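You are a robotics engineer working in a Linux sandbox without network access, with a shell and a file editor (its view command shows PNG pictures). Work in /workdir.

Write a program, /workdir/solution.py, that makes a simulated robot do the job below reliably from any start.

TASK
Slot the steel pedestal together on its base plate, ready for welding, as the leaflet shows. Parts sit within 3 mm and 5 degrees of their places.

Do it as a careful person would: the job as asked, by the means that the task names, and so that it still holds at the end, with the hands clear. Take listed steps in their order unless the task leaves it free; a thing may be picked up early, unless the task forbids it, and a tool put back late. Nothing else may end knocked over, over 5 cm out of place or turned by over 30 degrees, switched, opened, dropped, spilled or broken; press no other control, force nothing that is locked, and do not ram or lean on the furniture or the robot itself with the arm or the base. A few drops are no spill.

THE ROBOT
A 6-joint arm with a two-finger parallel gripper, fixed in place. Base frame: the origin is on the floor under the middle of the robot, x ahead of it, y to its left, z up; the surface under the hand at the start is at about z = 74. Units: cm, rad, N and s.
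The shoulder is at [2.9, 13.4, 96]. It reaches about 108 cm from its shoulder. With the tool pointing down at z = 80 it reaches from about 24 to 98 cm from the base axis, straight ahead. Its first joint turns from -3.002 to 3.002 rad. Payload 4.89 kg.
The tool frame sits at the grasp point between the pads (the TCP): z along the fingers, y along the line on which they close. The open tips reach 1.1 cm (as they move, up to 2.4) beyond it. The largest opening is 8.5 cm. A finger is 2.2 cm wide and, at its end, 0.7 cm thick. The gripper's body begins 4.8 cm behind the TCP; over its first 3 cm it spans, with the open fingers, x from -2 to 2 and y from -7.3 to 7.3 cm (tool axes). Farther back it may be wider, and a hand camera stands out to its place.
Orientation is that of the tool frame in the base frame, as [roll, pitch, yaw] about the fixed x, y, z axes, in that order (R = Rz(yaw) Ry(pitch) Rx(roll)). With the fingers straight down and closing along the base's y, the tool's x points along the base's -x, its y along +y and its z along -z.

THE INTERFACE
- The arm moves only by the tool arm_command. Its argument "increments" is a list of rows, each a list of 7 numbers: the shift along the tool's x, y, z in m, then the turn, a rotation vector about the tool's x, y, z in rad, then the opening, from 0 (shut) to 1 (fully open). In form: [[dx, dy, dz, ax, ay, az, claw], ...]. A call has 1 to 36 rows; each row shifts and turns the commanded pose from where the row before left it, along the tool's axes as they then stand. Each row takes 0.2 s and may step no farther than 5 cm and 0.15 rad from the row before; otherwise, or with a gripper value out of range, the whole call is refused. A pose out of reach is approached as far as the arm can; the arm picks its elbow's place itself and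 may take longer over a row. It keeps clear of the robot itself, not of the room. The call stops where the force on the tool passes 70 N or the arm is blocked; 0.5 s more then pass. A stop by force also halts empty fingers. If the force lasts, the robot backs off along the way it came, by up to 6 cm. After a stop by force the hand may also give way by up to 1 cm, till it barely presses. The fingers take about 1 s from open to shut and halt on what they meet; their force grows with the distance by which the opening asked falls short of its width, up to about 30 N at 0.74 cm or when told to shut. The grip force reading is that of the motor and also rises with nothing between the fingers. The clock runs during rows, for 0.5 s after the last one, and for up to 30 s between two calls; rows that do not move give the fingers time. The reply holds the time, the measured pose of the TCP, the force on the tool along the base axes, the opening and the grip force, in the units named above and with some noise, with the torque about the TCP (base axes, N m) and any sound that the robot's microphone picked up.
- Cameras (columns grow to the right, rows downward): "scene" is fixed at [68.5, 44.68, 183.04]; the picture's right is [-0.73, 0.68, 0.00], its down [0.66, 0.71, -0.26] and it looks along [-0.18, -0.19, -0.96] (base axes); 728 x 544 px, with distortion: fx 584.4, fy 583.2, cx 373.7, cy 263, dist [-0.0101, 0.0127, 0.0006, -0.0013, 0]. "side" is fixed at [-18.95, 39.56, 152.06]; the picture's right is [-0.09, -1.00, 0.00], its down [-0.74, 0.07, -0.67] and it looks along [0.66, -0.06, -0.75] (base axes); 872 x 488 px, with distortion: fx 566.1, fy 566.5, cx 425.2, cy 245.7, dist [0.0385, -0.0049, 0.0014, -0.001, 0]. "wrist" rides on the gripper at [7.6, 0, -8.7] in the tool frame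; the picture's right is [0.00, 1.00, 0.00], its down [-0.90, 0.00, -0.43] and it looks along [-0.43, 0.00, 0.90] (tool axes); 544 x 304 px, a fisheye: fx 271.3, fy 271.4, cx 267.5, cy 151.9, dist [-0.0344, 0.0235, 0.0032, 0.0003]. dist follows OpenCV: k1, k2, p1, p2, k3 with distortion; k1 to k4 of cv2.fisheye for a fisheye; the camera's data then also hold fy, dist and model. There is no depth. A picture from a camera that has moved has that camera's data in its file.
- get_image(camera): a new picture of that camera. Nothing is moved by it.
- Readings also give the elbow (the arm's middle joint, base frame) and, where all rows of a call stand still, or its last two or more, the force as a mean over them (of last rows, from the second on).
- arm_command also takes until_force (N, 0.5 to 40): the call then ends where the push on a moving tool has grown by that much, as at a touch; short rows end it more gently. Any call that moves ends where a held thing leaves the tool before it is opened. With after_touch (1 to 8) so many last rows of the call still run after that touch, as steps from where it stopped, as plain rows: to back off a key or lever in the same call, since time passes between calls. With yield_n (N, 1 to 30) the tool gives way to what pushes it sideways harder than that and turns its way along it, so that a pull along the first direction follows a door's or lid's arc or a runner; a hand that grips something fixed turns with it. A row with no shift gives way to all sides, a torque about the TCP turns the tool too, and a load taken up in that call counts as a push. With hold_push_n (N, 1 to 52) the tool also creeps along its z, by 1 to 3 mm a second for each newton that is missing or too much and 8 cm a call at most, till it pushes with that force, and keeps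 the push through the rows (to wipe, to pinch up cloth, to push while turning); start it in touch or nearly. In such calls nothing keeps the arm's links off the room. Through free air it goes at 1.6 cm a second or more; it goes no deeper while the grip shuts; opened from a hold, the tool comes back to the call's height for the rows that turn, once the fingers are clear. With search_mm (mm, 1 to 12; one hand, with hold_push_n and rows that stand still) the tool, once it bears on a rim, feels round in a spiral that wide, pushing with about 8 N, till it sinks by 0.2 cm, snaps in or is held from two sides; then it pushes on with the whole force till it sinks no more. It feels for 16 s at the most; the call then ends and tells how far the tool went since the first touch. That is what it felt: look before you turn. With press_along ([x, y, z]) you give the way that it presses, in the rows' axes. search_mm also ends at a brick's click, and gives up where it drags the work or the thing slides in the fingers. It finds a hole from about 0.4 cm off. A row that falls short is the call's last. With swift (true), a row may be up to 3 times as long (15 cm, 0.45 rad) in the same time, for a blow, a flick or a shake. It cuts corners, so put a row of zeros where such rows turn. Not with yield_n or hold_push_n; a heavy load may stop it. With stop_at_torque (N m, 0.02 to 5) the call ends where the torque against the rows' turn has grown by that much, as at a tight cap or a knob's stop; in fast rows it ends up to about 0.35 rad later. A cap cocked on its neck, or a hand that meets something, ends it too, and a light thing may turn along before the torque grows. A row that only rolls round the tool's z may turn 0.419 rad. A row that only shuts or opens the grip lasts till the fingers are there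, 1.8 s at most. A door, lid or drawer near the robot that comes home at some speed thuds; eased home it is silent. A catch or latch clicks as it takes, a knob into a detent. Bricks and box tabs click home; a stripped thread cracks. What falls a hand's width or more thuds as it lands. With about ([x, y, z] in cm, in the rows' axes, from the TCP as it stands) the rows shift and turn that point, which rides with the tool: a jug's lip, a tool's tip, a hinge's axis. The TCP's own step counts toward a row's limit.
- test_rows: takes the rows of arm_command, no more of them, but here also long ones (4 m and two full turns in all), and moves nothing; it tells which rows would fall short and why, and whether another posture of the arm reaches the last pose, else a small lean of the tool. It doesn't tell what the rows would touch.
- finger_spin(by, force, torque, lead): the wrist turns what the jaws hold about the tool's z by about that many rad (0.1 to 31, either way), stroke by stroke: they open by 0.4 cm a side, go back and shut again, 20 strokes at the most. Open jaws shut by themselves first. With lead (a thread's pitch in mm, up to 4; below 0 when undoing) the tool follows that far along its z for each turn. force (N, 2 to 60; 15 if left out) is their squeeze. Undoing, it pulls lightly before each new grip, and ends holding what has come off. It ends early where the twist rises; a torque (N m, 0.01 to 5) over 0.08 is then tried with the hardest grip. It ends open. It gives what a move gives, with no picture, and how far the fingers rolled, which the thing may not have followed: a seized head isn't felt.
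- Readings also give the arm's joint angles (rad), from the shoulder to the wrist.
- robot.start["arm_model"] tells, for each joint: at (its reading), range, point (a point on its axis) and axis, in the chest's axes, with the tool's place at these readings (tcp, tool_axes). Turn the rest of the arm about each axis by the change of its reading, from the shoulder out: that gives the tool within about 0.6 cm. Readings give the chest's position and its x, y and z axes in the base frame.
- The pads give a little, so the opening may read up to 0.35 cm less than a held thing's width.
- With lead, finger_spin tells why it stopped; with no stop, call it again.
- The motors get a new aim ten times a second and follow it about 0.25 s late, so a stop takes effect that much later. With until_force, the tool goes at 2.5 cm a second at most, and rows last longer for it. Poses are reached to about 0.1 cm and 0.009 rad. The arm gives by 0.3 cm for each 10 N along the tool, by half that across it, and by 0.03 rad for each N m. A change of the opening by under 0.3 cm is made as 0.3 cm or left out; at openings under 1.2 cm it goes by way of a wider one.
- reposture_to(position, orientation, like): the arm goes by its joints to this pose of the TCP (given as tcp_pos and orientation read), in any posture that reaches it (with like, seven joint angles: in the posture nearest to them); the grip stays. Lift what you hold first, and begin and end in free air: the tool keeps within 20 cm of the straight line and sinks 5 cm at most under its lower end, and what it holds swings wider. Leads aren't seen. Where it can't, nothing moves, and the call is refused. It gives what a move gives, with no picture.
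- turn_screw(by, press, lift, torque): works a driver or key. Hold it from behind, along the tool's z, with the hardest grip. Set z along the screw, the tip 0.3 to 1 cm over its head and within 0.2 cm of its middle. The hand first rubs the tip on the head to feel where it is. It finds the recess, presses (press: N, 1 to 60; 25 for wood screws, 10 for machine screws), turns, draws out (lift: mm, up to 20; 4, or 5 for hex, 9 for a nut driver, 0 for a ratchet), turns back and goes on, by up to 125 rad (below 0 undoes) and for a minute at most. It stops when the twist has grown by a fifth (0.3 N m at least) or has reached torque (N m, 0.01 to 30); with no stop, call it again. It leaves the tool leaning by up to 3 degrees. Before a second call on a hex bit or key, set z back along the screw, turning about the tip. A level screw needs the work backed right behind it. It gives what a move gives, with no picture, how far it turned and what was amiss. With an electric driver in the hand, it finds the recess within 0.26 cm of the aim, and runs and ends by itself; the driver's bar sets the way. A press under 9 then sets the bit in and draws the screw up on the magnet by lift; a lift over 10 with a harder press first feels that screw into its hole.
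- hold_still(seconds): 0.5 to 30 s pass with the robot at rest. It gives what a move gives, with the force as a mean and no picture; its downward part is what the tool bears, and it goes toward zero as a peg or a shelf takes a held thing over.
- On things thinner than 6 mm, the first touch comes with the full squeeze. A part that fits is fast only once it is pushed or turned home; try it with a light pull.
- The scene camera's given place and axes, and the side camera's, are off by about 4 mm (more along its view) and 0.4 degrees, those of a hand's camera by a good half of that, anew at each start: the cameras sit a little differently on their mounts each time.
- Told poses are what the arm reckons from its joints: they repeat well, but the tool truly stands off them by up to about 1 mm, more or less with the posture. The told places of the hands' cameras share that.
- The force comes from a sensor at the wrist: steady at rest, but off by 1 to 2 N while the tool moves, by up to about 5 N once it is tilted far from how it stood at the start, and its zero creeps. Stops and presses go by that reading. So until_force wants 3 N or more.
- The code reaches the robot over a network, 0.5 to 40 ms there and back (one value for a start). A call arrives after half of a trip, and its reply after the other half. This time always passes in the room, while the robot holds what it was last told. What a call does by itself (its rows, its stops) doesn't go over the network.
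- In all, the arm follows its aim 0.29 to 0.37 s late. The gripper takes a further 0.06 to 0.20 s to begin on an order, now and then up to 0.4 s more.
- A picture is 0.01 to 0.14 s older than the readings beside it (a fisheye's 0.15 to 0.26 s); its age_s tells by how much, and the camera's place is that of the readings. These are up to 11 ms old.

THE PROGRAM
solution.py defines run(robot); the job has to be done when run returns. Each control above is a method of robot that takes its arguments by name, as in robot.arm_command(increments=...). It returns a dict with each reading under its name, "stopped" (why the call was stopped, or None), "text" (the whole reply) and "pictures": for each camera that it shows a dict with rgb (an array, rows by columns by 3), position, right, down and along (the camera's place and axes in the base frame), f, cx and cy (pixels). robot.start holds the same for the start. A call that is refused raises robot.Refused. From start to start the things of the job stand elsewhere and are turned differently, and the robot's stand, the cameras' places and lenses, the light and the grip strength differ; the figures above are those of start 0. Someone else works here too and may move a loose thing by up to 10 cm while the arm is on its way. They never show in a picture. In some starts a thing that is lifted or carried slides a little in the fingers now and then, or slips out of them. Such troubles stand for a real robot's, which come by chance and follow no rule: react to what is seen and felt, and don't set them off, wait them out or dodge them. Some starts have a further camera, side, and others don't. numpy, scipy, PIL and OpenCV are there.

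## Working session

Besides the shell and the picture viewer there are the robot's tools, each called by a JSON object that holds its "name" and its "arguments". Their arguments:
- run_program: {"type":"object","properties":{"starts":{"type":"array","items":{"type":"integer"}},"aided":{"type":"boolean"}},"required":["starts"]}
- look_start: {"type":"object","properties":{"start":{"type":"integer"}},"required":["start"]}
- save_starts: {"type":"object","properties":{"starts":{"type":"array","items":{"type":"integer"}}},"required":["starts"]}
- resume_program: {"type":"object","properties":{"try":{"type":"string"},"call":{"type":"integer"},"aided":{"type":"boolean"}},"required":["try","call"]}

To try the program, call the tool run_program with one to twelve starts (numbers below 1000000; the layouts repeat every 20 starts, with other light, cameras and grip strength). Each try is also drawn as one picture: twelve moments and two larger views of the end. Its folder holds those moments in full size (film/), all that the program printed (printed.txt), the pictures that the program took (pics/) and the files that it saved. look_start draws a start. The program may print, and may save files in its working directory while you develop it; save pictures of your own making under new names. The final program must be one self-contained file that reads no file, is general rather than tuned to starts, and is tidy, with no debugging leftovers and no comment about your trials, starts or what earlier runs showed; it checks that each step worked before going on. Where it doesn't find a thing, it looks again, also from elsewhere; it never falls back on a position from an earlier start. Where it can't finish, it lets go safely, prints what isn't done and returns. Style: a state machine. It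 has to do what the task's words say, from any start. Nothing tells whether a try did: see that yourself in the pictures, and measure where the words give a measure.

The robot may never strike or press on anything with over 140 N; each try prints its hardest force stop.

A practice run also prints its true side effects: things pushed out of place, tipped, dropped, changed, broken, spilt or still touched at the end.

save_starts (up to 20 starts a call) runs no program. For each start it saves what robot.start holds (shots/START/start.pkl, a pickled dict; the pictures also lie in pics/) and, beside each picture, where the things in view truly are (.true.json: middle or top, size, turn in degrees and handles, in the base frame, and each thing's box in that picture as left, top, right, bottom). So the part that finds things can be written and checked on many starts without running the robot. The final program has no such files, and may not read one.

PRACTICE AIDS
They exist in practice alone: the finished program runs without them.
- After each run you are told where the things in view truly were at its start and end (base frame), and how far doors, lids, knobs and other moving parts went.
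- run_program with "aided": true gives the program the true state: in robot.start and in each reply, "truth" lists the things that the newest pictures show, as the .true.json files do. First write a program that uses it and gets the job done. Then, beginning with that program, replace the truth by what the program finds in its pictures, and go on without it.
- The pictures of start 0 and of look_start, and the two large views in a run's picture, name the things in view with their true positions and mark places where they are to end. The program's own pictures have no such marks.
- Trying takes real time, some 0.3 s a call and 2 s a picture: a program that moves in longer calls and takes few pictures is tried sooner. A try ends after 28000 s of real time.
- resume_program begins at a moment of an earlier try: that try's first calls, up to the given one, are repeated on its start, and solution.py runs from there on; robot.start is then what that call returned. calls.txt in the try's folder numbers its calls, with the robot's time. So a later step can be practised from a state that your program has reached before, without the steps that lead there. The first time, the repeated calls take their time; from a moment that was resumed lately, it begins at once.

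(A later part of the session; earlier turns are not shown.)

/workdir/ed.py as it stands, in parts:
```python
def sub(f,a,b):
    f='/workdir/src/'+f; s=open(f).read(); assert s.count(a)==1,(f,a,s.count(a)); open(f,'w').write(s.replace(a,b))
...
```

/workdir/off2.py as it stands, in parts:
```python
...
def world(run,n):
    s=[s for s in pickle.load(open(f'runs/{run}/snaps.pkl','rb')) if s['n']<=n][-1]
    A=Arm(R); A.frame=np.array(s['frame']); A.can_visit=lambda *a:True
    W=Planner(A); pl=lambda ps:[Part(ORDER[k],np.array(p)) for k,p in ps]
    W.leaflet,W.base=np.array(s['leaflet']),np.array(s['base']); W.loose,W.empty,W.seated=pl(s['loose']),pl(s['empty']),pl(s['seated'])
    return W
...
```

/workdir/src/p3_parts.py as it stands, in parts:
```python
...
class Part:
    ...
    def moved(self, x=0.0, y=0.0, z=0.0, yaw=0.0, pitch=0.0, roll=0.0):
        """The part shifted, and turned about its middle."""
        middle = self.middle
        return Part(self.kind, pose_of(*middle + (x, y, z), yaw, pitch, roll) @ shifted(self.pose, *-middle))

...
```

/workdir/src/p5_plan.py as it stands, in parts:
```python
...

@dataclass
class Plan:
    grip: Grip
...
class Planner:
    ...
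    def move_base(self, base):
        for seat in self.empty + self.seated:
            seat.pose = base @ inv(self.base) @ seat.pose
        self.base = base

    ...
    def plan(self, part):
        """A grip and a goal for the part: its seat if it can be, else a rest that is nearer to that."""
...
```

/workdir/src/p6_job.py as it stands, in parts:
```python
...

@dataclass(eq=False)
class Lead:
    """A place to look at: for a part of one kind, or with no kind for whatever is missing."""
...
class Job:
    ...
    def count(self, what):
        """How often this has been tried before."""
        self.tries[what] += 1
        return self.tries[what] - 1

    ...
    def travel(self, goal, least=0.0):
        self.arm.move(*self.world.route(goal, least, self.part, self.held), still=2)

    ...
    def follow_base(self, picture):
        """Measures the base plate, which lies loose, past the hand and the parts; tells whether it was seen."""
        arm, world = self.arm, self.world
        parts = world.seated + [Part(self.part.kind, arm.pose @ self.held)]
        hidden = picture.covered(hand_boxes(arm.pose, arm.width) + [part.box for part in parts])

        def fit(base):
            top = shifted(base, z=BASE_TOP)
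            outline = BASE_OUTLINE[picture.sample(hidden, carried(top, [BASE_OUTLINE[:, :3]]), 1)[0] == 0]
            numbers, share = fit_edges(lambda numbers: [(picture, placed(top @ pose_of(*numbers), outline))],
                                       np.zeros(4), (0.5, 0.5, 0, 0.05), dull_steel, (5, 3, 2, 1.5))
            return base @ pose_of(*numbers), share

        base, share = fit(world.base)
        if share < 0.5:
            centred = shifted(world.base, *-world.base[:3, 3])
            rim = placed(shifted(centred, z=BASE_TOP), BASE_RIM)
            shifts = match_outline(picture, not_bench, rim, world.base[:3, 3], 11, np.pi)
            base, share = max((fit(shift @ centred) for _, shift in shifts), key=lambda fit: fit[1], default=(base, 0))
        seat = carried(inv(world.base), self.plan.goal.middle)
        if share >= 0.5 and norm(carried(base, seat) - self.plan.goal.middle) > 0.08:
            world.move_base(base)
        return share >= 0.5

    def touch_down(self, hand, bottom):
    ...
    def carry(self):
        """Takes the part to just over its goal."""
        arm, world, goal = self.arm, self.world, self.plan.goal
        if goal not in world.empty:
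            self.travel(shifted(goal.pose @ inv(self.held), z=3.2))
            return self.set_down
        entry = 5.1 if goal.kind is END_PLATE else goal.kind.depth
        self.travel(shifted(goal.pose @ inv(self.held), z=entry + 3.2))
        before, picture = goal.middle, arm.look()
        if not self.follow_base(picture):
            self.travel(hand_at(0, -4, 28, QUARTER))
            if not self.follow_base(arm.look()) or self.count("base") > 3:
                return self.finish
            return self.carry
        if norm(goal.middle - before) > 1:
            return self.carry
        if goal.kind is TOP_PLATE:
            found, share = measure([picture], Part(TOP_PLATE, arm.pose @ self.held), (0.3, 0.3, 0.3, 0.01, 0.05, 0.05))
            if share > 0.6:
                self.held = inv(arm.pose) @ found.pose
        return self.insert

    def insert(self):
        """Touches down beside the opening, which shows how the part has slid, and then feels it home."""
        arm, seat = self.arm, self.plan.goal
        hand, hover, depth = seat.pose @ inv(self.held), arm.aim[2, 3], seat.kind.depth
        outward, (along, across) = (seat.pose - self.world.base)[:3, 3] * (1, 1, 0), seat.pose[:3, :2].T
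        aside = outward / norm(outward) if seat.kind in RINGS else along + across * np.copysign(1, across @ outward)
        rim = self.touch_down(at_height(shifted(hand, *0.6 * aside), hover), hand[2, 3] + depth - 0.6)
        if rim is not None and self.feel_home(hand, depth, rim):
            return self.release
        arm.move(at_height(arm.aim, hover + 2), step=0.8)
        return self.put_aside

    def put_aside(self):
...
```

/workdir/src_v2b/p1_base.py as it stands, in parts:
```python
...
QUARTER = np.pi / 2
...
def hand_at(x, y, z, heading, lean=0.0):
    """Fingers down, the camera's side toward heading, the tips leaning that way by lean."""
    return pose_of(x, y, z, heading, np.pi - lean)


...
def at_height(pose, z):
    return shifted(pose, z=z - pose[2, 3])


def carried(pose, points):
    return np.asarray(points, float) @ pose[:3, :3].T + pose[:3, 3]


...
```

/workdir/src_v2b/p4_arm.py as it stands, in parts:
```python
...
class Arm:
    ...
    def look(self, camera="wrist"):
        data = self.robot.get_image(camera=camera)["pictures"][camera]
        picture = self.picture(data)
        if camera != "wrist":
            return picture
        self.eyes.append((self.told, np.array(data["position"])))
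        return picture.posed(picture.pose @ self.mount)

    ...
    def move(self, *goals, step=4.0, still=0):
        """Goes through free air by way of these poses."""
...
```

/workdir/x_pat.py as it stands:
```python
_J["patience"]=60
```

```bash
cd /workdir && cat > e1.py <<'E'
from ed import *
sub('p6_job.py','parts = world.seated + [Part(','parts = world.loose + world.seated + [Part(')
sub('p6_job.py','''        if share < 0.5:
            centred''','''        if share < 0.75:
            centred''')
sub('p6_job.py','''        if share >= 0.5 and norm(carried(base, seat) - self.plan.goal.middle) > 0.08:
            world.move_base(base)
        return share >= 0.5
''','''        if share >= 0.75 and norm(carried(base, seat) - self.plan.goal.middle) > 0.08:
            world.move_base(base)
        return share >= 0.75

    def overlook_base(self):
        """Measures the base plate from where all of it shows; tells whether it had moved."""
        before = self.plan.goal.middle
        self.travel(hand_at(0, -3, 20, QUARTER))
        return self.follow_base(self.arm.look()) and norm(self.plan.goal.middle - before) > 0.1
''')
sub('p6_job.py','''        if not self.follow_base(picture):
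            self.travel(hand_at(0, -4, 28, QUARTER))
            if not self.follow_base(arm.look()) or self.count("base") > 3:
                return self.finish
            return self.carry
''','''        if not self.follow_base(picture) and self.count(self.plan) < 1:
            self.overlook_base()
            return self.carry
''')
sub('p6_job.py','''        arm.move(at_height(arm.aim, hover + 2), step=0.8)
        return self.put_aside
''','''        arm.move(at_height(arm.aim, hover + 2), step=0.8)
        return self.carry if self.overlook_base() and self.count(self.plan) < 3 else self.put_aside
''')
sub('p5_plan.py','''@dataclass
class Plan''','''@dataclass(eq=False)
class Plan''')
E
python3 e1.py; ./build.sh dev x_pat.py; sed -n 315,340p runs/019_start27/full.txt | cut -c1-180;  sed -n 360,385p runs/019_start27/full.txt | cut -c1-180; sed -n 226,240p runs/019_start28/full.txt | cut -c1-200
```

```text
1624 solution.py
     plan ('corner boss [6.23, -11.14, 1.25] ypr [-2.9, -0.0, -0.0]', ('', 'pick', '[6.2, -11.1, 3.5] lean 0 twist -2', 'w', 2.0, 'tips', [0.0, 0.0, -1.35], 'to', 'corner boss [10.
== approach corner boss call 344 t=594.9 w=1.28
   [346] pic wrist tcp [6.19, -11.17, 8.0] TRUE-exp [0.12, -0.01, -0.09] at [6.35, -11.15, 1.16] yaw -55.0 tilt 0
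     fit_edges ([-0.049, 0.015, -0.0, -0.0, -0.0, -0.0], 0.81)
== grasp corner boss call 346 t=598.9 w=3.49
   [351] t=605.9 5 at [6.16, -11.07, 3.54] F [0.9, 0.5, 0.5] M [-0.05, 0.1, -0.02] w 3.49 | None
trouble: the grip missed
== recover corner boss call 352 t=607.5 w=0.0
== examine  call 354 t=610.5 w=1.0 lead 1.00 [6.2, -11.1, 0.7]
   [356] pic wrist tcp [4.35, -12.51, 13.56] 
   [358] pic wrist tcp [6.17, -13.33, 13.55] 
   [360] pic wrist tcp [7.97, -12.46, 13.55] 
     find ('corner boss', [6.2, -11.1, 0.7], None, 'TRUE-exp [-8.3, 0.61, 1.71] at [-2.13, -10.45, 1.16] yaw -55.0 tilt 0')
== scan  call 360 t=618.2 w=8.52 lead 0.63 [2.0, -13.0, 0.7]
   [362] pic wrist tcp [1.97, -17.91, 18.09] 
     sightings ('corner boss', [(0.88, [-2.0, -11.0], 0.0), (0.6, [-2.0, -10.0], 1.6), (0.49, [-2.0, -11.0], 3.1), (0.22, [-4.0, -11.0], 0.0)])
== examine  call 362 t=621.2 w=8.52 lead 0.88 [-2.2, -10.9, 0.7]
   [364] pic wrist tcp [-4.02, -12.32, 13.56] 
   [366] pic wrist tcp [-2.23, -13.18, 13.54] 
   [368] pic wrist tcp [-0.43, -12.33, 13.55] 
     find ('corner boss', [-2.2, -10.9, 0.7], 'corner boss [-2.3, -10.41, 1.25] ypr [0.4, 0.0, -0.0]', 'TRUE-exp [0.16, -0.04, -0.09] at [-2.13, -10.45, 1.16] yaw -55.0 tilt 0')
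     plan ('corner boss [-2.3, -10.41, 1.25] ypr [0.4, 0.0, -0.0]', ('', 'pick', '[-2.3, -10.4, 3.5] lean 0 twist 5', 'w', 2.0, 'tips', [0.0, 0.0, -1.35], 'to', 'corner boss [-10.3
== approach corner boss call 369 t=629.1 w=8.52
   [371] pic wrist tcp [-2.36, -10.43, 8.0] TRUE-exp [0.16, -0.04, -0.09] at [-2.13, -10.45, 1.16] yaw -55.0 tilt 0
     fit_edges ([-0.041, 0.025, -0.0, 0.0, -0.0, 0.0], 0.91)
== grasp corner boss call 371 t=636.0 w=3.55
   [398] t=678.7 5 at [50.8, 4.85, 3.58] F [1.0, 0.0, 0.6] M [-0.01, 0.12, -0.01] w 3.49 | None
== carry corner boss call 400 t=681.9 w=1.96
   [401] t=685.4  at [31.65, 5.04, 7.87] F [0.9, 0.3, 0.9] M [-0.04, 0.11, -0.02] w 0.0 | r 8: the held thing left the tool
trouble: stopped in row 8: the held thing left the tool; the commanded pose is now the measured one
== recover corner boss call 401 t=685.4 w=0.0
== examine  call 403 t=688.8 w=1.0 lead 1.00 [31.6, 5.0, 0.7]
   [405] pic wrist tcp [29.93, 3.64, 13.52] 
   [407] pic wrist tcp [31.67, 2.78, 13.49] 
   [409] pic wrist tcp [33.42, 3.63, 13.49] 
     find ('corner boss', [31.6, 5.0, 0.7], None, 'TRUE-exp [8.64, -0.05, 3.11] at [40.28, 4.99, 2.56] yaw 153.0 tilt 0')
== examine  call 409 t=695.7 w=8.48 lead 1.00 [50.7, 4.8, -0.0]
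   [411] pic wrist tcp [48.98, 3.42, 12.82] 
   [413] pic wrist tcp [50.72, 2.54, 12.78] 
   [415] pic wrist tcp [52.49, 3.38, 12.78] 
     find ('corner boss', [50.7, 4.8, -0.0], None, 'TRUE-exp [-10.46, 0.19, 3.81] at [40.28, 4.99, 2.56] yaw 153.0 tilt 0')
== scan  call 415 t=705.1 w=8.48 lead 0.62 [24.0, 5.0, 0.7]
   [417] pic wrist tcp [23.99, 0.12, 18.04] 
     sightings ('corner boss', [])
== scan  call 417 t=709.0 w=8.48 lead 0.62 [24.5, 2.0, 5.4]
   [419] pic wrist tcp [24.52, -2.89, 22.76] 
     sightings ('corner boss', [(0.8, [31.0, 12.0], 0.0), (0.57, [31.0, 13.0], 3.1)])
== examine  call 419 t=711.1 w=8.48 lead 0.80 [30.8, 12.4, 5.4]
   [421] pic wrist tcp [28.95, 10.87, 18.23] 
   [423] pic wrist tcp [30.75, 10.09, 18.22] 
   [425] pic wrist tcp [32.53, 10.87, 18.21] 
     find ('corner boss', [30.8, 12.4, 5.4], None, 'TRUE-exp [1.63, 5.15, -2.99] at [32.43, 17.5, 1.16] yaw -147.0 tilt 0')
== approach wide bush call 254 t=426.8 w=6.55
   [256] pic wrist tcp [51.19, 8.85, 8.02] TRUE-exp [-0.12, 0.07, -0.06] at [51.08, 8.92, 1.19] yaw 92.0 tilt 0
     fit_edges ([-0.065, 0.029, 0.0, 0.0, -0.0, 0.0], 0.97)
== grasp wide bush call 256 t=433.1 w=4.08
   [260] t=438.6 5 at [51.11, 8.89, 3.51] F [-0.5, 0.6, 0.4] M [-0.09, -0.07, 0.02] w 4.05 | None
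== carry wide bush call 262 t=441.5 w=2.49
   [263] t=442.9  at [43.47, 7.42, 7.95] F [-0.2, 1.1, 0.2] M [-0.14, -0.03, 0.03] w 0.0 | r 4: the held thing left the tool
trouble: stopped in row 4: the held thing left the tool; the commanded pose is now the measured one
== recover wide bush call 263 t=442.9 w=0.0
== examine  call 265 t=446.0 w=1.01 lead 1.00 [43.5, 7.4, 0.7]
   [267] pic wrist tcp [41.69, 6.07, 13.48] 
   [269] pic wrist tcp [43.44, 5.15, 13.45] 
   [271] pic wrist tcp [45.21, 5.99, 13.48] 
     find ('wide bush', [43.5, 7.4, 0.7], 'wide bush [48.19, 9.81, 1.22] ypr [65.9, -0.0, 90.0]', 'TRUE-exp [0.69, -0.39, 0.07] at [48.89, 9.42, 1.29] yaw 23.0 tilt 90')
     plan ('wide bush [48.19, 9.81, 1.22] ypr [65.9, -0.0, 90.0]', ('', 'pick', '[49.6, 9.2, 2.6] lean 45 twist 52', 'w', 2.5, 'tips', [-0.0, -0.33, -1.4], 'to', 'wide bush [24.5, -0.5, 2.65] ypr [110
```

{"name": "run_program", "arguments": {"starts": [21,24,32,33,34,35,36,37,38,39,40,41], "aided": true}}

```text
start 21: the program ran to its end; ended at 1098 s after 670 calls; force stops 0; side effects: none; picture: runs/020_start21/film.png
truly, at the start (base frame, cm): long web middle [31.1, 67.9, 77.7], turned -45.0 degrees; long web middle [27.6, 64.4, 77.7], turned -45.0 degrees; cross rib middle [68.2, 30.8, 76.9], turned -45.0 degrees; cross rib middle [64.7, 27.2, 76.9], turned -45.0 degrees; cross rib middle [61.2, 23.7, 76.9], turned -45.0 degrees; end plate middle [19.1, 62.9, 77.4], turned -45.0 degrees; end plate middle [26.2, 55.9, 77.4], turned -45.0 degrees; slotted top plate middle [59.0, 14.5, 76.6], turned -45.0 degrees; wide bush middle [86.4, 31.6, 75.2], turned -49.0 degrees; wide bush middle [84.5, 24.7, 75.2], turned 63.0 degrees; lifting lug middle [15.2, 57.6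, 76.8], turned -45.0 degrees; lifting lug middle [20.8, 52.0, 76.8], turned -45.0 degrees; corner boss middle [62.8, 37.1, 75.2], turned -129.0 degrees; corner boss middle [56.0, 6.9, 75.2], turned 64.0 degrees; corner boss middle [70.1, 46.6, 75.2], turned -121.0 degrees; corner boss middle [76.3, 5.5, 75.2], turned 17.0 degrees
truly, at the end (base frame, cm): long web middle [44.5, 41.7, 77.3], turned -45.0 degrees; long web middle [47.4, 44.6, 77.3], turned -45.0 degrees; cross rib middle [42.1, 47.0, 77.5], turned 45.0 degrees; cross rib middle [46.0, 43.2, 77.5], turned 45.0 degrees; cross rib middle [49.9, 39.3, 77.5], turned 45.0 degrees; end plate middle [40.5, 48.7, 77.0], turned 45.0 degrees; end plate middle [51.4, 37.6, 77.0], turned -135.0 degrees; slotted top plate middle [45.9, 43.2, 80.2], turned -45.0 degrees; wide bush middle [47.9, 41.2, 80.8], turned -31.0 degrees; wide bush middle [44.0, 45.1, 80.8], turned 93.0 degrees; lifting lug middle [50.9, 38.3, 81.9], turned -135.0 degrees; lifting lug middle [41.0, 48.1, 81.9], turned -135.0 degrees; corner boss middle [35.0, 46.8, 75.3], turned -102.0 degrees; corner boss middle [42.3, 54.1, 75.3], turned 134.0 degrees; corner boss middle [56.9, 39.5, 75.3], turned -132.0 degrees; corner boss middle [49.6, 32.2, 75.3], turned 97.0 degrees
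END real 878 s; calls 670 pics 125 left []

start 24: the program ran to its end; ended at 764 s after 447 calls; force stops 0; side effects: none; picture: runs/020_start24/film.png
truly, at the start (base frame, cm): long web middle [31.1, 75.0, 77.7], turned -45.0 degrees; long web middle [27.6, 71.4, 77.7], turned -45.0 degrees; cross rib middle [68.2, 37.8, 76.9], turned -45.0 degrees; cross rib middle [64.7, 34.3, 76.9], turned -45.0 degrees; cross rib middle [61.2, 30.8, 76.9], turned -45.0 degrees; end plate middle [19.1, 70.0, 77.4], turned -45.0 degrees; end plate middle [26.2, 62.9, 77.4], turned -45.0 degrees; slotted top plate middle [59.0, 21.6, 76.6], turned -45.0 degrees; wide bush middle [56.1, 11.5, 75.2], turned 18.0 degrees; wide bush middle [41.7, 30.4, 75.2], turned -35.0 degrees; lifting lug middle [15.2, 64.7, 76.8], turned -45.0 degrees; lifting lug middle [20.8, 59.0, 76.8], turned -45.0 degrees; corner boss middle [70.2, 6.8, 75.2], turned 51.0 degrees; corner boss middle [88.1, 39.3, 75.2], turned -145.0 degrees; corner boss middle [45.9, 26.5, 75.2], turned -1.0 degrees; corner boss middle [43.7, 37.4, 75.2], turned 92.0 degrees
truly, at the end (base frame, cm): long web middle [44.5, 48.8, 77.3], turned -45.0 degrees; long web middle [47.4, 51.6, 77.3], turned -45.0 degrees; cross rib middle [42.1, 54.1, 77.5], turned 45.0 degrees; cross rib middle [46.0, 50.2, 77.5], turned 45.0 degrees; cross rib middle [49.9, 46.3, 77.5], turned 45.0 degrees; end plate middle [51.5, 44.7, 77.0], turned -135.0 degrees; end plate middle [40.5, 55.7, 77.0], turned -135.0 degrees; slotted top plate middle [46.0, 50.2, 80.2], turned -45.0 degrees; wide bush middle [47.9, 48.3, 80.8], turned 60.0 degrees; wide bush middle [44.0, 52.2, 80.8], turned -22.0 degrees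; lifting lug middle [50.9, 45.2, 81.9], turned -135.0 degrees; lifting lug middle [41.0, 55.2, 81.9], turned -135.0 degrees; corner boss middle [42.4, 61.2, 75.3], turned 131.0 degrees; corner boss middle [49.6, 39.2, 75.3], turned -95.0 degrees; corner boss middle [35.0, 53.8, 75.3], turned 1.0 degrees; corner boss middle [57.0, 46.6, 75.3], turned 78.0 degrees
END real 690 s; calls 447 pics 101 left []

start 32: the program ran to its end; ended at 806 s after 469 calls; force stops 0; side effects: none; picture: runs/020_start32/film.png
truly, at the start (base frame, cm): long web middle [27.6, 64.4, 77.7], turned -45.0 degrees; long web middle [24.0, 60.8, 77.7], turned -45.0 degrees; cross rib middle [64.7, 27.2, 76.9], turned -45.0 degrees; cross rib middle [61.2, 23.7, 76.9], turned -45.0 degrees; cross rib middle [57.6, 20.2, 76.9], turned -45.0 degrees; end plate middle [15.5, 59.4, 77.4], turned -45.0 degrees; end plate middle [22.6, 52.3, 77.4], turned -45.0 degrees; slotted top plate middle [55.5, 11.0, 76.6], turned -45.0 degrees; wide bush middle [46.3, 9.8, 75.2], turned 89.0 degrees; wide bush middle [38.7, 26.7, 75.2], turned -48.0 degrees; lifting lug middle [11.7, 54.1, 76.8], turned -45.0 degrees; lifting lug middle [17.3, 48.4, 76.8], turned -45.0 degrees; corner boss middle [72.4, 30.6, 75.2], turned 7.0 degrees; corner boss middle [78.4, 26.6, 75.2], turned 49.0 degrees; corner boss middle [56.6, 41.6, 75.2], turned 156.0 degrees; corner boss middle [54.1, 1.6, 75.2], turned 30.0 degrees
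truly, at the end (base frame, cm): long web middle [41.0, 38.2, 77.3], turned -45.0 degrees; long web middle [43.9, 41.0, 77.3], turned -45.0 degrees; cross rib middle [38.6, 43.5, 77.5], turned 45.0 degrees; cross rib middle [42.4, 39.7, 77.5], turned 45.0 degrees; cross rib middle [46.3, 35.8, 77.5], turned 45.0 degrees; end plate middle [47.9, 34.1, 77.0], turned -135.0 degrees; end plate middle [36.9, 45.1, 77.0], turned -135.0 degrees; slotted top plate middle [42.4, 39.6, 80.2], turned -45.0 degrees; wide bush middle [40.5, 41.6, 80.8], turned 132.0 degrees; wide bush middle [44.4, 37.7, 80.8], turned -37.0 degrees; lifting lug middle [47.4, 34.7, 81.9], turned -135.0 degrees; lifting lug middle [37.5, 44.6, 81.9], turned -135.0 degrees; corner boss middle [31.4, 43.2, 75.3], turned 7.0 degrees; corner boss middle [38.8, 50.6, 75.3], turned 98.0 degrees; corner boss middle [53.4, 36.0, 75.3], turned 147.0 degrees; corner boss middle [46.0, 28.7, 75.3], turned 110.0 degrees
END real 760 s; calls 469 pics 93 left []

start 33: the program ran to its end; ended at 1237 s after 755 calls; force stops 0; side effects: none; picture: runs/020_start33/film.png
truly, at the start (base frame, cm): long web middle [31.1, 60.8, 77.7], turned -45.0 degrees; long web middle [27.6, 57.3, 77.7], turned -45.0 degrees; cross rib middle [68.2, 23.7, 76.9], turned -45.0 degrees; cross rib middle [64.7, 20.2, 76.9], turned -45.0 degrees; cross rib middle [61.2, 16.6, 76.9], turned -45.0 degrees; end plate middle [19.1, 55.9, 77.4], turned -45.0 degrees; end plate middle [26.2, 48.8, 77.4], turned -45.0 degrees; slotted top plate middle [59.0, 7.4, 76.6], turned -45.0 degrees; wide bush middle [76.5, 3.4, 75.2], turned -115.0 degrees; wide bush middle [63.6, -5.8, 75.2], turned 50.0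 degrees; lifting lug middle [15.2, 50.6, 76.8], turned -45.0 degrees; lifting lug middle [20.9, 44.9, 76.8], turned -45.0 degrees; corner boss middle [58.6, 37.8, 75.2], turned 174.0 degrees; corner boss middle [82.7, 33.3, 75.2], turned -7.0 degrees; corner boss middle [70.9, 29.8, 75.2], turned 45.0 degrees; corner boss middle [89.1, 17.1, 75.2], turned -11.0 degrees
truly, at the end (base frame, cm): long web middle [44.5, 34.6, 77.3], turned -45.0 degrees; long web middle [47.4, 37.5, 77.3], turned -45.0 degrees; cross rib middle [42.0, 39.9, 77.5], turned 45.0 degrees; cross rib middle [46.0, 36.0, 77.5], turned 45.0 degrees; cross rib middle [49.9, 32.2, 77.5], turned 45.0 degrees; end plate middle [40.4, 41.6, 77.0], turned -135.0 degrees; end plate middle [51.4, 30.6, 77.0], turned -135.0 degrees; slotted top plate middle [46.0, 36.1, 80.2], turned -45.0 degrees; wide bush middle [44.1, 38.0, 80.8], turned -75.0 degrees; wide bush middle [47.9, 34.1, 80.8], turned 89.0 degrees; lifting lug middle [50.9, 31.1, 81.9], turned -135.0 degrees; lifting lug middle [41.0, 41.0, 81.9], turned -135.0 degrees; corner boss middle [56.9, 32.5, 75.3], turned 162.0 degrees; corner boss middle [35.0, 39.7, 75.3], turned -2.0 degrees; corner boss middle [49.6, 25.1, 75.3], turned 102.0 degrees; corner boss middle [42.3, 47.0, 75.3], turned 98.0 degrees
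END real 1067 s; calls 755 pics 173 left []

start 34: the program ran to its end; ended at 874 s after 511 calls; force stops 0; side effects: none; picture: runs/020_start34/film.png
truly, at the start (base frame, cm): long web middle [31.1, 75.0, 77.7], turned -45.0 degrees; long web middle [27.6, 71.4, 77.7], turned -45.0 degrees; cross rib middle [68.2, 37.8, 76.9], turned -45.0 degrees; cross rib middle [64.7, 34.3, 76.9], turned -45.0 degrees; cross rib middle [61.2, 30.8, 76.9], turned -45.0 degrees; end plate middle [19.1, 70.0, 77.4], turned -45.0 degrees; end plate middle [26.2, 62.9, 77.4], turned -45.0 degrees; slotted top plate middle [59.0, 21.6, 76.6], turned -45.0 degrees; wide bush middle [69.2, 8.6, 75.2], turned -105.0 degrees; wide bush middle [58.1, 39.9, 75.2], turned -17.0 degrees; lifting lug middle [15.2, 64.7, 76.8], turned -45.0 degrees; lifting lug middle [20.8, 59.0, 76.8], turned -45.0 degrees; corner boss middle [71.5, 14.3, 75.2], turned 1.0 degrees; corner boss middle [63.7, 52.6, 75.2], turned 108.0 degrees; corner boss middle [84.3, 40.7, 75.2], turned -59.0 degrees; corner boss middle [88.7, 22.7, 75.2], turned 88.0 degrees
truly, at the end (base frame, cm): long web middle [44.5, 48.8, 77.3], turned -45.0 degrees; long web middle [47.4, 51.6, 77.3], turned -45.0 degrees; cross rib middle [42.1, 54.1, 77.5], turned 45.0 degrees; cross rib middle [46.0, 50.2, 77.5], turned 45.0 degrees; cross rib middle [49.8, 46.3, 77.5], turned 45.0 degrees; end plate middle [51.5, 44.7, 77.0], turned -135.0 degrees; end plate middle [40.5, 55.7, 77.0], turned -135.0 degrees; slotted top plate middle [46.0, 50.2, 80.2], turned -45.0 degrees; wide bush middle [47.9, 48.3, 80.8], turned -64.0 degrees; wide bush middle [44.0, 52.1, 80.8], turned 2.0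 degrees; lifting lug middle [51.0, 45.3, 81.9], turned -135.0 degrees; lifting lug middle [41.1, 55.2, 81.9], turned -135.0 degrees; corner boss middle [35.0, 53.8, 75.3], turned 51.0 degrees; corner boss middle [42.4, 61.2, 75.3], turned 148.0 degrees; corner boss middle [56.9, 46.6, 75.3], turned -38.0 degrees; corner boss middle [49.6, 39.2, 75.3], turned -168.0 degrees
END real 848 s; calls 511 pics 111 left []

start 35: the program ran to its end; ended at 877 s after 497 calls; force stops 0; side effects: none; picture: runs/020_start35/film.png
truly, at the start (base frame, cm): long web middle [20.5, 71.4, 77.7], turned -45.0 degrees; long web middle [17.0, 67.9, 77.7], turned -45.0 degrees; cross rib middle [57.6, 34.3, 76.9], turned -45.0 degrees; cross rib middle [54.1, 30.8, 76.9], turned -45.0 degrees; cross rib middle [50.6, 27.2, 76.9], turned -45.0 degrees; end plate middle [8.5, 66.5, 77.4], turned -45.0 degrees; end plate middle [15.5, 59.4, 77.4], turned -45.0 degrees; slotted top plate middle [48.4, 18.0, 76.6], turned -45.0 degrees; wide bush middle [53.5, 53.8, 75.2], turned -19.0 degrees; wide bush middle [79.5, 30.0, 75.2], turned 18.0 degrees; lifting lug middle [4.6, 61.2, 76.8], turned -45.0 degrees; lifting lug middle [10.2, 55.5, 76.8], turned -45.0 degrees; corner boss middle [49.0, 6.8, 75.2], turned -113.0 degrees; corner boss middle [69.3, 14.2, 75.2], turned 1.0 degrees; corner boss middle [35.5, 31.0, 75.2], turned -64.0 degrees; corner boss middle [74.4, 31.0, 75.2], turned -144.0 degrees
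truly, at the end (base frame, cm): long web middle [33.9, 45.3, 77.3], turned -45.0 degrees; long web middle [36.8, 48.1, 77.3], turned -45.0 degrees; cross rib middle [31.5, 50.6, 77.5], turned 45.0 degrees; cross rib middle [35.4, 46.7, 77.5], turned 45.0 degrees; cross rib middle [39.3, 42.8, 77.5], turned 45.0 degrees; end plate middle [40.9, 41.2, 77.0], turned -135.0 degrees; end plate middle [29.8, 52.2, 77.0], turned -135.0 degrees; slotted top plate middle [35.4, 46.7, 80.2], turned -45.0 degrees; wide bush middle [37.4, 44.8, 80.8], turned -13.0 degrees; wide bush middle [33.5, 48.6, 80.8], turned 48.0 degrees; lifting lug middle [34.5, 33.0, 74.2], turned -65.0 degrees; lifting lug middle [30.4, 51.6, 81.9], turned -135.0 degrees; corner boss middle [-0.4, 17.9, 5.6], turned -111.0 degrees; corner boss middle [69.3, 14.2, 75.2], turned 1.0 degrees; corner boss middle [35.5, 31.0, 75.2], turned -64.0 degrees; corner boss middle [74.4, 31.0, 75.2], turned -144.0 degrees
NOTE search aborted
END real 849 s; calls 497 pics 156 left ['lifting lug', 'corner boss', 'corner boss', 'corner boss', 'corner boss']

start 36: the program ran to its end; ended at 725 s after 429 calls; force stops 0; side effects: none; picture: runs/020_start36/film.png
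truly, at the start (base frame, cm): long web middle [24.0, 75.0, 77.7], turned -45.0 degrees; long web middle [20.5, 71.4, 77.7], turned -45.0 degrees; cross rib middle [61.2, 37.8, 76.9], turned -45.0 degrees; cross rib middle [57.6, 34.3, 76.9], turned -45.0 degrees; cross rib middle [54.1, 30.8, 76.9], turned -45.0 degrees; end plate middle [12.0, 70.0, 77.4], turned -45.0 degrees; end plate middle [19.1, 62.9, 77.4], turned -45.0 degrees; slotted top plate middle [52.0, 21.6, 76.6], turned -45.0 degrees; wide bush middle [48.7, 14.3, 75.2], turned -60.0 degrees; wide bush middle [79.8, 42.1, 75.2], turned 115.0 degrees; lifting lug middle [8.1, 64.7, 76.8], turned -45.0 degrees; lifting lug middle [13.8, 59.0, 76.8], turned -45.0 degrees; corner boss middle [73.2, 16.4, 75.2], turned 136.0 degrees; corner boss middle [74.2, 34.2, 75.2], turned -65.0 degrees; corner boss middle [55.7, 48.6, 75.2], turned 152.0 degrees; corner boss middle [70.6, 19.9, 75.2], turned 24.0 degrees
truly, at the end (base frame, cm): long web middle [37.5, 48.8, 77.3], turned -45.0 degrees; long web middle [40.3, 51.7, 77.3], turned -45.0 degrees; cross rib middle [35.0, 54.1, 77.5], turned 45.0 degrees; cross rib middle [38.9, 50.2, 77.5], turned 45.0 degrees; cross rib middle [42.8, 46.3, 77.5], turned 45.0 degrees; end plate middle [44.4, 44.7, 77.0], turned -135.0 degrees; end plate middle [33.4, 55.7, 77.0], turned -135.0 degrees; slotted top plate middle [38.9, 50.2, 80.2], turned -45.0 degrees; wide bush middle [36.9, 52.2, 80.8], turned -23.0 degrees; wide bush middle [40.9, 48.3, 80.8], turned 134.0 degrees; lifting lug middle [43.8, 45.3, 81.9], turned -135.0 degrees; lifting lug middle [33.9, 55.2, 81.9], turned -135.0 degrees; corner boss middle [42.5, 39.3, 75.3], turned -151.0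 degrees; corner boss middle [35.3, 61.2, 75.3], turned -7.0 degrees; corner boss middle [49.9, 46.6, 75.3], turned 138.0 degrees; corner boss middle [28.0, 53.8, 75.3], turned 70.0 degrees
END real 706 s; calls 429 pics 90 left []

start 37: the program ran to its end; ended at 860 s after 530 calls; force stops 0; side effects: none; picture: runs/020_start37/film.png
truly, at the start (base frame, cm): long web middle [20.5, 64.3, 77.7], turned -45.0 degrees; long web middle [17.0, 60.8, 77.7], turned -45.0 degrees; cross rib middle [57.6, 27.2, 76.9], turned -45.0 degrees; cross rib middle [54.1, 23.7, 76.9], turned -45.0 degrees; cross rib middle [50.6, 20.2, 76.9], turned -45.0 degrees; end plate middle [8.5, 59.4, 77.4], turned -45.0 degrees; end plate middle [15.6, 52.3, 77.4], turned -45.0 degrees; slotted top plate middle [48.4, 11.0, 76.6], turned -45.0 degrees; wide bush middle [62.8, -0.4, 75.2], turned -19.0 degrees; wide bush middle [76.1, 16.4, 75.2], turned -52.0 degrees; lifting lug middle [4.6, 54.1, 76.8], turned -45.0 degrees; lifting lug middle [10.3, 48.4, 76.8], turned -45.0 degrees; corner boss middle [30.5, 26.5, 75.2], turned 13.0 degrees; corner boss middle [67.5, 7.4, 75.2], turned -12.0 degrees; corner boss middle [66.2, 28.8, 75.2], turned 62.0 degrees; corner boss middle [35.6, 21.1, 75.2], turned 36.0 degrees
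truly, at the end (base frame, cm): long web middle [33.9, 38.2, 77.3], turned 135.0 degrees; long web middle [36.8, 41.0, 77.3], turned -45.0 degrees; cross rib middle [39.2, 35.7, 77.5], turned 45.0 degrees; cross rib middle [35.3, 39.6, 77.5], turned 45.0 degrees; cross rib middle [31.5, 43.4, 77.5], turned 45.0 degrees; end plate middle [40.8, 34.1, 77.0], turned -135.0 degrees; end plate middle [29.8, 45.1, 77.0], turned -135.0 degrees; slotted top plate middle [35.3, 39.6, 80.2], turned -45.0 degrees; wide bush middle [37.3, 37.7, 80.8], turned 31.0 degrees; wide bush middle [33.4, 41.6, 80.8], turned -13.0 degrees; lifting lug middle [40.3, 34.6, 81.9], turned -135.0 degrees; lifting lug middle [30.4, 44.5, 81.9], turned -135.0 degrees; corner boss middle [46.3, 36.0, 75.3], turned 3.0 degrees; corner boss middle [38.9, 28.6, 75.3], turned 68.0 degrees; corner boss middle [31.8, 50.6, 75.3], turned 112.0 degrees; corner boss middle [24.4, 43.2, 75.3], turned 42.0 degrees
END real 802 s; calls 530 pics 104 left []

start 38: the program ran to its end; ended at 814 s after 463 calls; force stops 0; side effects: none; picture: runs/020_start38/film.png
truly, at the start (base frame, cm): long web middle [41.7, 71.4, 77.7], turned -45.0 degrees; long web middle [38.2, 67.9, 77.7], turned -45.0 degrees; cross rib middle [78.8, 34.3, 76.9], turned -45.0 degrees; cross rib middle [75.3, 30.8, 76.9], turned -45.0 degrees; cross rib middle [71.8, 27.2, 76.9], turned -45.0 degrees; end plate middle [29.7, 66.5, 77.4], turned -45.0 degrees; end plate middle [36.8, 59.4, 77.4], turned -45.0 degrees; slotted top plate middle [69.6, 18.0, 76.6], turned -45.0 degrees; wide bush middle [90.2, 13.3, 75.2], turned -174.0 degrees; wide bush middle [54.4, 22.4, 75.2], turned 136.0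 degrees; lifting lug middle [25.8, 61.2, 76.8], turned -45.0 degrees; lifting lug middle [31.5, 55.5, 76.8], turned -45.0 degrees; corner boss middle [95.9, 32.5, 75.2], turned -142.0 degrees; corner boss middle [65.2, 11.2, 75.2], turned 17.0 degrees; corner boss middle [81.7, 3.0, 75.2], turned 85.0 degrees; corner boss middle [61.0, 29.5, 75.2], turned -53.0 degrees
truly, at the end (base frame, cm): long web middle [55.2, 45.3, 77.3], turned -45.0 degrees; long web middle [58.0, 48.1, 77.3], turned -45.0 degrees; cross rib middle [52.7, 50.6, 77.5], turned 45.0 degrees; cross rib middle [56.6, 46.7, 77.5], turned 45.0 degrees; cross rib middle [60.5, 42.8, 77.5], turned 45.0 degrees; end plate middle [62.1, 41.2, 77.0], turned -135.0 degrees; end plate middle [51.1, 52.2, 77.0], turned -135.0 degrees; slotted top plate middle [56.6, 46.7, 80.2], turned -45.0 degrees; wide bush middle [58.6, 44.8, 80.8], turned -139.0 degrees; wide bush middle [54.6, 48.7, 80.8], turned 156.0 degrees; lifting lug middle [61.5, 41.8, 81.9], turned -135.0 degrees; lifting lug middle [51.6, 51.6, 81.9], turned -135.0 degrees; corner boss middle [60.2, 35.8, 75.3], turned -132.0 degrees; corner boss middle [45.6, 50.3, 75.3], turned 37.0 degrees; corner boss middle [67.5, 43.1, 75.3], turned 105.0 degrees; corner boss middle [52.9, 57.7, 75.3], turned 57.0 degrees
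END real 716 s; calls 463 pics 97 left []

start 39: the program ran to its end; ended at 795 s after 470 calls; force stops 0; side effects: none; picture: runs/020_start39/film.png
truly, at the start (base frame, cm): long web middle [27.6, 64.4, 77.7], turned -45.0 degrees; long web middle [24.0, 60.8, 77.7], turned -45.0 degrees; cross rib middle [64.7, 27.2, 76.9], turned -45.0 degrees; cross rib middle [61.2, 23.7, 76.9], turned -45.0 degrees; cross rib middle [57.6, 20.2, 76.9], turned -45.0 degrees; end plate middle [15.5, 59.4, 77.4], turned -45.0 degrees; end plate middle [22.6, 52.3, 77.4], turned -45.0 degrees; slotted top plate middle [55.5, 11.0, 76.6], turned -45.0 degrees; wide bush middle [51.4, 44.9, 75.2], turned 41.0 degrees; wide bush middle [77.2, 35.1, 75.2], turned -169.0 degrees; lifting lug middle [11.7, 54.1, 76.8], turned -45.0 degrees; lifting lug middle [17.3, 48.4, 76.8], turned -45.0 degrees; corner boss middle [49.7, 5.3, 75.2], turned 100.0 degrees; corner boss middle [81.3, 10.8, 75.2], turned -133.0 degrees; corner boss middle [58.2, 39.0, 75.2], turned 166.0 degrees; corner boss middle [79.6, 6.0, 75.2], turned 156.0 degrees
truly, at the end (base frame, cm): long web middle [41.0, 38.2, 77.3], turned -45.0 degrees; long web middle [43.8, 41.0, 77.3], turned -45.0 degrees; cross rib middle [38.6, 43.5, 77.5], turned 45.0 degrees; cross rib middle [42.5, 39.6, 77.5], turned 45.0 degrees; cross rib middle [46.3, 35.7, 77.5], turned 45.0 degrees; end plate middle [47.9, 34.1, 77.0], turned -135.0 degrees; end plate middle [37.0, 45.1, 77.0], turned -135.0 degrees; slotted top plate middle [42.4, 39.6, 80.2], turned -45.0 degrees; wide bush middle [40.5, 41.6, 80.8], turned 42.0 degrees; wide bush middle [44.4, 37.6, 80.8], turned -149.0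 degrees; lifting lug middle [47.4, 34.6, 81.9], turned -135.0 degrees; lifting lug middle [37.5, 44.6, 81.9], turned -135.0 degrees; corner boss middle [46.0, 28.6, 75.3], turned -172.0 degrees; corner boss middle [38.9, 50.5, 75.3], turned -58.0 degrees; corner boss middle [53.3, 36.0, 75.3], turned 155.0 degrees; corner boss middle [31.5, 43.2, 75.3], turned 179.0 degrees
END real 754 s; calls 470 pics 105 left []

start 40: the program ran to its end; ended at 744 s after 439 calls; force stops 0; side effects: none; picture: runs/020_start40/film.png
truly, at the start (base frame, cm): long web middle [31.1, 60.8, 77.7], turned -45.0 degrees; long web middle [27.6, 57.3, 77.7], turned -45.0 degrees; cross rib middle [68.2, 23.7, 76.9], turned -45.0 degrees; cross rib middle [64.7, 20.2, 76.9], turned -45.0 degrees; cross rib middle [61.2, 16.6, 76.9], turned -45.0 degrees; end plate middle [19.1, 55.9, 77.4], turned -45.0 degrees; end plate middle [26.2, 48.8, 77.4], turned -45.0 degrees; slotted top plate middle [59.0, 7.4, 76.6], turned -45.0 degrees; wide bush middle [40.1, 27.2, 75.2], turned -39.0 degrees; wide bush middle [86.4, 7.1, 75.2], turned -88.0 degrees; lifting lug middle [15.2, 50.6, 76.8], turned -45.0 degrees; lifting lug middle [20.9, 44.9, 76.8], turned -45.0 degrees; corner boss middle [71.1, 5.9, 75.7], turned 56.0 degrees; corner boss middle [80.8, 6.1, 75.2], turned -143.0 degrees; corner boss middle [85.6, 30.2, 75.2], turned 44.0 degrees; corner boss middle [50.5, 5.0, 75.2], turned -39.0 degrees
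truly, at the end (base frame, cm): long web middle [44.5, 34.7, 77.3], turned -45.0 degrees; long web middle [47.4, 37.5, 77.3], turned -45.0 degrees; cross rib middle [42.1, 40.0, 77.5], turned 45.0 degrees; cross rib middle [46.0, 36.1, 77.5], turned 45.0 degrees; cross rib middle [49.9, 32.2, 77.5], turned 45.0 degrees; end plate middle [51.5, 30.6, 77.0], turned -135.0 degrees; end plate middle [40.5, 41.6, 77.0], turned -135.0 degrees; slotted top plate middle [46.0, 36.1, 80.2], turned -45.0 degrees; wide bush middle [48.0, 34.2, 80.8], turned -39.0 degrees; wide bush middle [44.1, 38.0, 80.8], turned -49.0 degrees; lifting lug middle [50.9, 31.1, 81.9], turned -135.0 degrees; lifting lug middle [41.1, 41.0, 81.9], turned -135.0 degrees; corner boss middle [42.3, 47.0, 75.3], turned 133.0 degrees; corner boss middle [35.0, 39.7, 75.3], turned -124.0 degrees; corner boss middle [57.0, 32.5, 75.3], turned 44.0 degrees; corner boss middle [49.6, 25.1, 75.3], turned 50.0 degrees
END real 707 s; calls 439 pics 93 left []

start 41: the program ran to its end; ended at 900 s after 518 calls; force stops 0; side effects: none; picture: runs/020_start41/film.png
truly, at the start (base frame, cm): long web middle [31.1, 67.9, 77.7], turned -45.0 degrees; long web middle [27.6, 64.3, 77.7], turned -45.0 degrees; cross rib middle [68.2, 30.8, 76.9], turned -45.0 degrees; cross rib middle [64.7, 27.2, 76.9], turned -45.0 degrees; cross rib middle [61.2, 23.7, 76.9], turned -45.0 degrees; end plate middle [19.1, 62.9, 77.4], turned -45.0 degrees; end plate middle [26.2, 55.9, 77.4], turned -45.0 degrees; slotted top plate middle [59.0, 14.5, 76.6], turned -45.0 degrees; wide bush middle [86.4, 31.6, 75.2], turned -49.0 degrees; wide bush middle [84.5, 24.7, 75.2], turned 63.0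 degrees; lifting lug middle [15.2, 57.6, 76.8], turned -45.0 degrees; lifting lug middle [20.9, 52.0, 76.8], turned -45.0 degrees; corner boss middle [62.8, 37.1, 75.2], turned -129.0 degrees; corner boss middle [56.0, 6.9, 75.2], turned 64.0 degrees; corner boss middle [70.1, 46.6, 75.2], turned -121.0 degrees; corner boss middle [76.3, 5.5, 75.2], turned 17.0 degrees
truly, at the end (base frame, cm): long web middle [44.6, 41.7, 77.3], turned -45.0 degrees; long web middle [47.4, 44.6, 77.3], turned -45.0 degrees; cross rib middle [42.1, 47.1, 77.5], turned 45.0 degrees; cross rib middle [46.0, 43.2, 77.5], turned 45.0 degrees; cross rib middle [49.9, 39.3, 77.5], turned 45.0 degrees; end plate middle [51.5, 37.7, 77.0], turned -135.0 degrees; end plate middle [40.5, 48.7, 77.0], turned -135.0 degrees; slotted top plate middle [46.0, 43.2, 80.2], turned -45.0 degrees; wide bush middle [47.9, 41.2, 80.8], turned -29.0 degrees; wide bush middle [44.1, 45.1, 80.8], turned 91.0 degrees; lifting lug middle [50.9, 38.2, 81.9], turned -135.0 degrees; lifting lug middle [41.1, 48.1, 81.9], turned -135.0 degrees; corner boss middle [42.4, 54.1, 75.3], turned -138.0 degrees; corner boss middle [49.6, 32.2, 75.3], turned 135.0 degrees; corner boss middle [56.9, 39.5, 75.3], turned -131.0 degrees; corner boss middle [35.0, 46.8, 75.3], turned -179.0 degrees
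solution.py:1552: UserWarning: Gimbal lock detected. Setting third angle to zero since it is not possible to uniquely determine all angles.
  _wrap("plan", lambda r, a: (_desc(a[1]), r and (r.means if r.means != "grasp" else "", "pick", _hand(a[1].pose @ r.grip.hand), "w", r.grip.width, "tips", _r(r.grip.tips[:3, 3]), "to", _desc(r.goal), _hand(r.goal.pose @ r.grip.hand))), Planner)
END real 766 s; calls 518 pics 122 left []
```

```bash
cd /workdir; python3 sm.py 020 | cut -c1-190 | grep -v "  plan" | sed 's/trouble: stopped in row \([0-9]*\): the held.*/DROP r\1/' | head -70
```

```text
##### 020_start21 w1 w1 r1 r1 r1 p1 p1 p1 b1 b1 l1(sl0.29) l1 b2 b1 b6[0.04,-0.12] b1 | scans 5 exam 15 base ['([-0.02, 0.01], 0.0)'] maxF 8.7 left []
  175 DROP r11
  181   found end plate [-13.86, -0.09, 0.79] [114.0, 4.6, 80.0] err [-0.08, 0.02, -0.06] tilt 79
  198   found end plate [24.51, -12.45, 3.1] [0.0, 0.0, 90.0] err [-0.13, 0.09, -0.07] tilt 90
  239 DROP r7
  250   found end plate [-29.58, -1.84, 1.6] [169.3, -0.0, 90.0] err [-0.06, -0.08, -0.07] tilt 90
  267   found end plate [24.39, -9.63, 3.1] [179.7, -0.0, 90.0] err [-0.07, 0.03, -0.07] tilt 90
  285 DROP r11
  291   found end plate [1.57, -14.0, 0.2] [-52.0, -0.0, 90.0] err [-0.09, -0.06, -0.07] tilt 90
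  308   found end plate [24.46, -9.64, 3.1] [179.8, -0.0, 90.0] err [-0.15, 0.05, -0.07] tilt 90
  407 DROP r5
  413   found lifting lug [-23.69, -8.89, 1.6] [-154.2, -0.0, 90.0] err [-0.22, -0.02, -0.07] tilt 90
  430   found lifting lug [-18.08, -9.72, 1.6] [65.8, -0.0, 90.0] err [-0.03, -0.04, -0.07] tilt 90
##### 020_start24 w1 w1 r1 r1 r1 p1 p1(sl0.93) p1 b1 b1 l1 l1 b1 b1 b1 b1(sl0.52) | scans 9 exam 8 base [] maxF 3.0 left []
##### 020_start32 w1 w1 r1 r1 r1 p1 p1 p1 b1 b1 l1 l1 b2 b1 b1 b5[-0.03,-0.08] | scans 8 exam 6 base [] maxF 8.9 left []
##### 020_start33 w1 w1 r1 r1 r1 p1 p1 p1 b2 b1 l1 l1 b1 b1 b24(sl1.25)[-0.53,-0.08]FAIL b5[0.02,-0.09] b1 | scans 37 exam 21 base [] maxF 7.9 left []
  176 DROP r8
  182   found end plate [-18.21, -1.23, 1.6] [158.7, -0.0, 90.0] err [-0.07, 0.12, -0.01] tilt 90
  199   found end plate [24.45, -9.72, 3.1] [179.9, -0.0, 90.0] err [-0.03, 0.15, -0.01] tilt 90
  256 DROP r4
  262   found top plate [29.51, -10.93, 2.66] [-0.3, 0.0, 0.0] err [-0.07, 0.15, -0.07] tilt 0
  436 == put_aside corner boss call 537 t=883.0 w=0.0
  595   found corner boss [-11.1, 5.46, 2.25] [0.8, -0.0, -0.0] err [-0.05, 0.15, -0.06] tilt 0
##### 020_start34 w1 w1 r6[-0.02,0.03] r1 r1 p1 p1 p1 b1 b1 l1 l1 b1 b1 b1 b1 | scans 13 exam 10 base [] maxF 2.2 left []
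  359 DROP r16
  404   found corner boss [18.97, -1.72, 2.65] [-0.0, 0.0, 0.0] err [0.08, 0.06, -0.07] tilt 0
##### 020_start35 w1 w1 r1(sl2.01) r1 r1 p1 p1 p1 b1 b1 l1 | scans 59 exam 17 base [] maxF 4.1 left ['lifting lug', 'corner boss', 'corner boss', 'corner b
  303 DROP r18
  309   found lifting lug [9.07, -10.24, 0.2] [160.2, 0.0, 90.0] err [0.06, -0.03, -0.04] tilt 90
  310   NO PLAN
  319 DROP r5
  521 NOTE search aborted
##### 020_start36 w1 w1 r1 r1 r1 p1 p1 p1 b1 b1 l1 l1 b1 b1 b3[-0.01,-0.08] b1 | scans 5 exam 6 base [] maxF 2.7 left []
##### 020_start37 w1 w1 r1(sl0.4) r1 r1 p1 p1 p1 b1 b1 l1 l1 b2 b1 b3[0.03,-0.04] b1 | scans 8 exam 9 base [] maxF 6.0 left []
  106 DROP r6
  117   found long web [-27.96, 2.36, 1.6] [0.2, 0.0, 90.0] err [-0.13, 0.08, 0.02] tilt 90
  118      test_rows: row 4, 5, 6, 7, 8, 9, 10, 11, 12, 13, 14, 15, 16, 17 (row 4: the arm would
  121      test_rows: row 4, 5, 6, 7, 8, 9, 10, 11, 12, 13, 14, 15, 16 (row 4: the arm would mee
  139   found long web [32.54, -9.38, 3.1] [179.8, -0.0, 90.0] err [-0.03, -0.03, 0.02] tilt 90
##### 020_start38 w1 w1 r1 r1 r1 p1 p1 p1 b1 b1 l1 l1 b1 b1 b1 b1 | scans 4 exam 8 base [] maxF 2.9 left []
  210 DROP r15
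  216   found top plate [-0.2, -11.62, 0.25] [179.2, -0.0, -0.0] err [0.01, 0.08, 0.01] tilt 0
  231   found top plate [4.64, -11.69, 0.25] [-0.8, -0.0, 0.0] err [0.06, 0.08, 0.01] tilt 0
##### 020_start39 w1 w1 r1 r1 r1 p1 p1 p1 b1 b1 l1 l1 b2 b1 b1 b2 | scans 7 exam 10 base ['([0.01, 0.01], -0.0)'] maxF 10.4 left []
##### 020_start40 w1 w1 r1 r1 r1 p1 p1 p1 b1 b1 l1 l1(sl0.3) b1 b1 b1 b1 | scans 8 exam 6 base [] maxF 3.1 left []
##### 020_start41 w2 w1 r1 r1 r1 p1 p1 p1 b1 b1 l1 l1 b1 b1 b1 b1 | scans 13 exam 13 base [] maxF 2.3 left []
  331 DROP r5
  381   found corner boss [42.72, 1.94, 1.25] [4.1, 0.0, -180.0] err [-0.05, -0.04, -0.07] tilt 180
  398   found corner boss [24.51, 4.56, 2.37] [91.4, -0.0, 90.0] err [0.05, -0.12, 0.01] tilt 90
  415   found corner boss [24.61, -0.41, 2.65] [3.0, 0.0, 0.0] err [0.03, -0.03, -0.07] tilt 0
```

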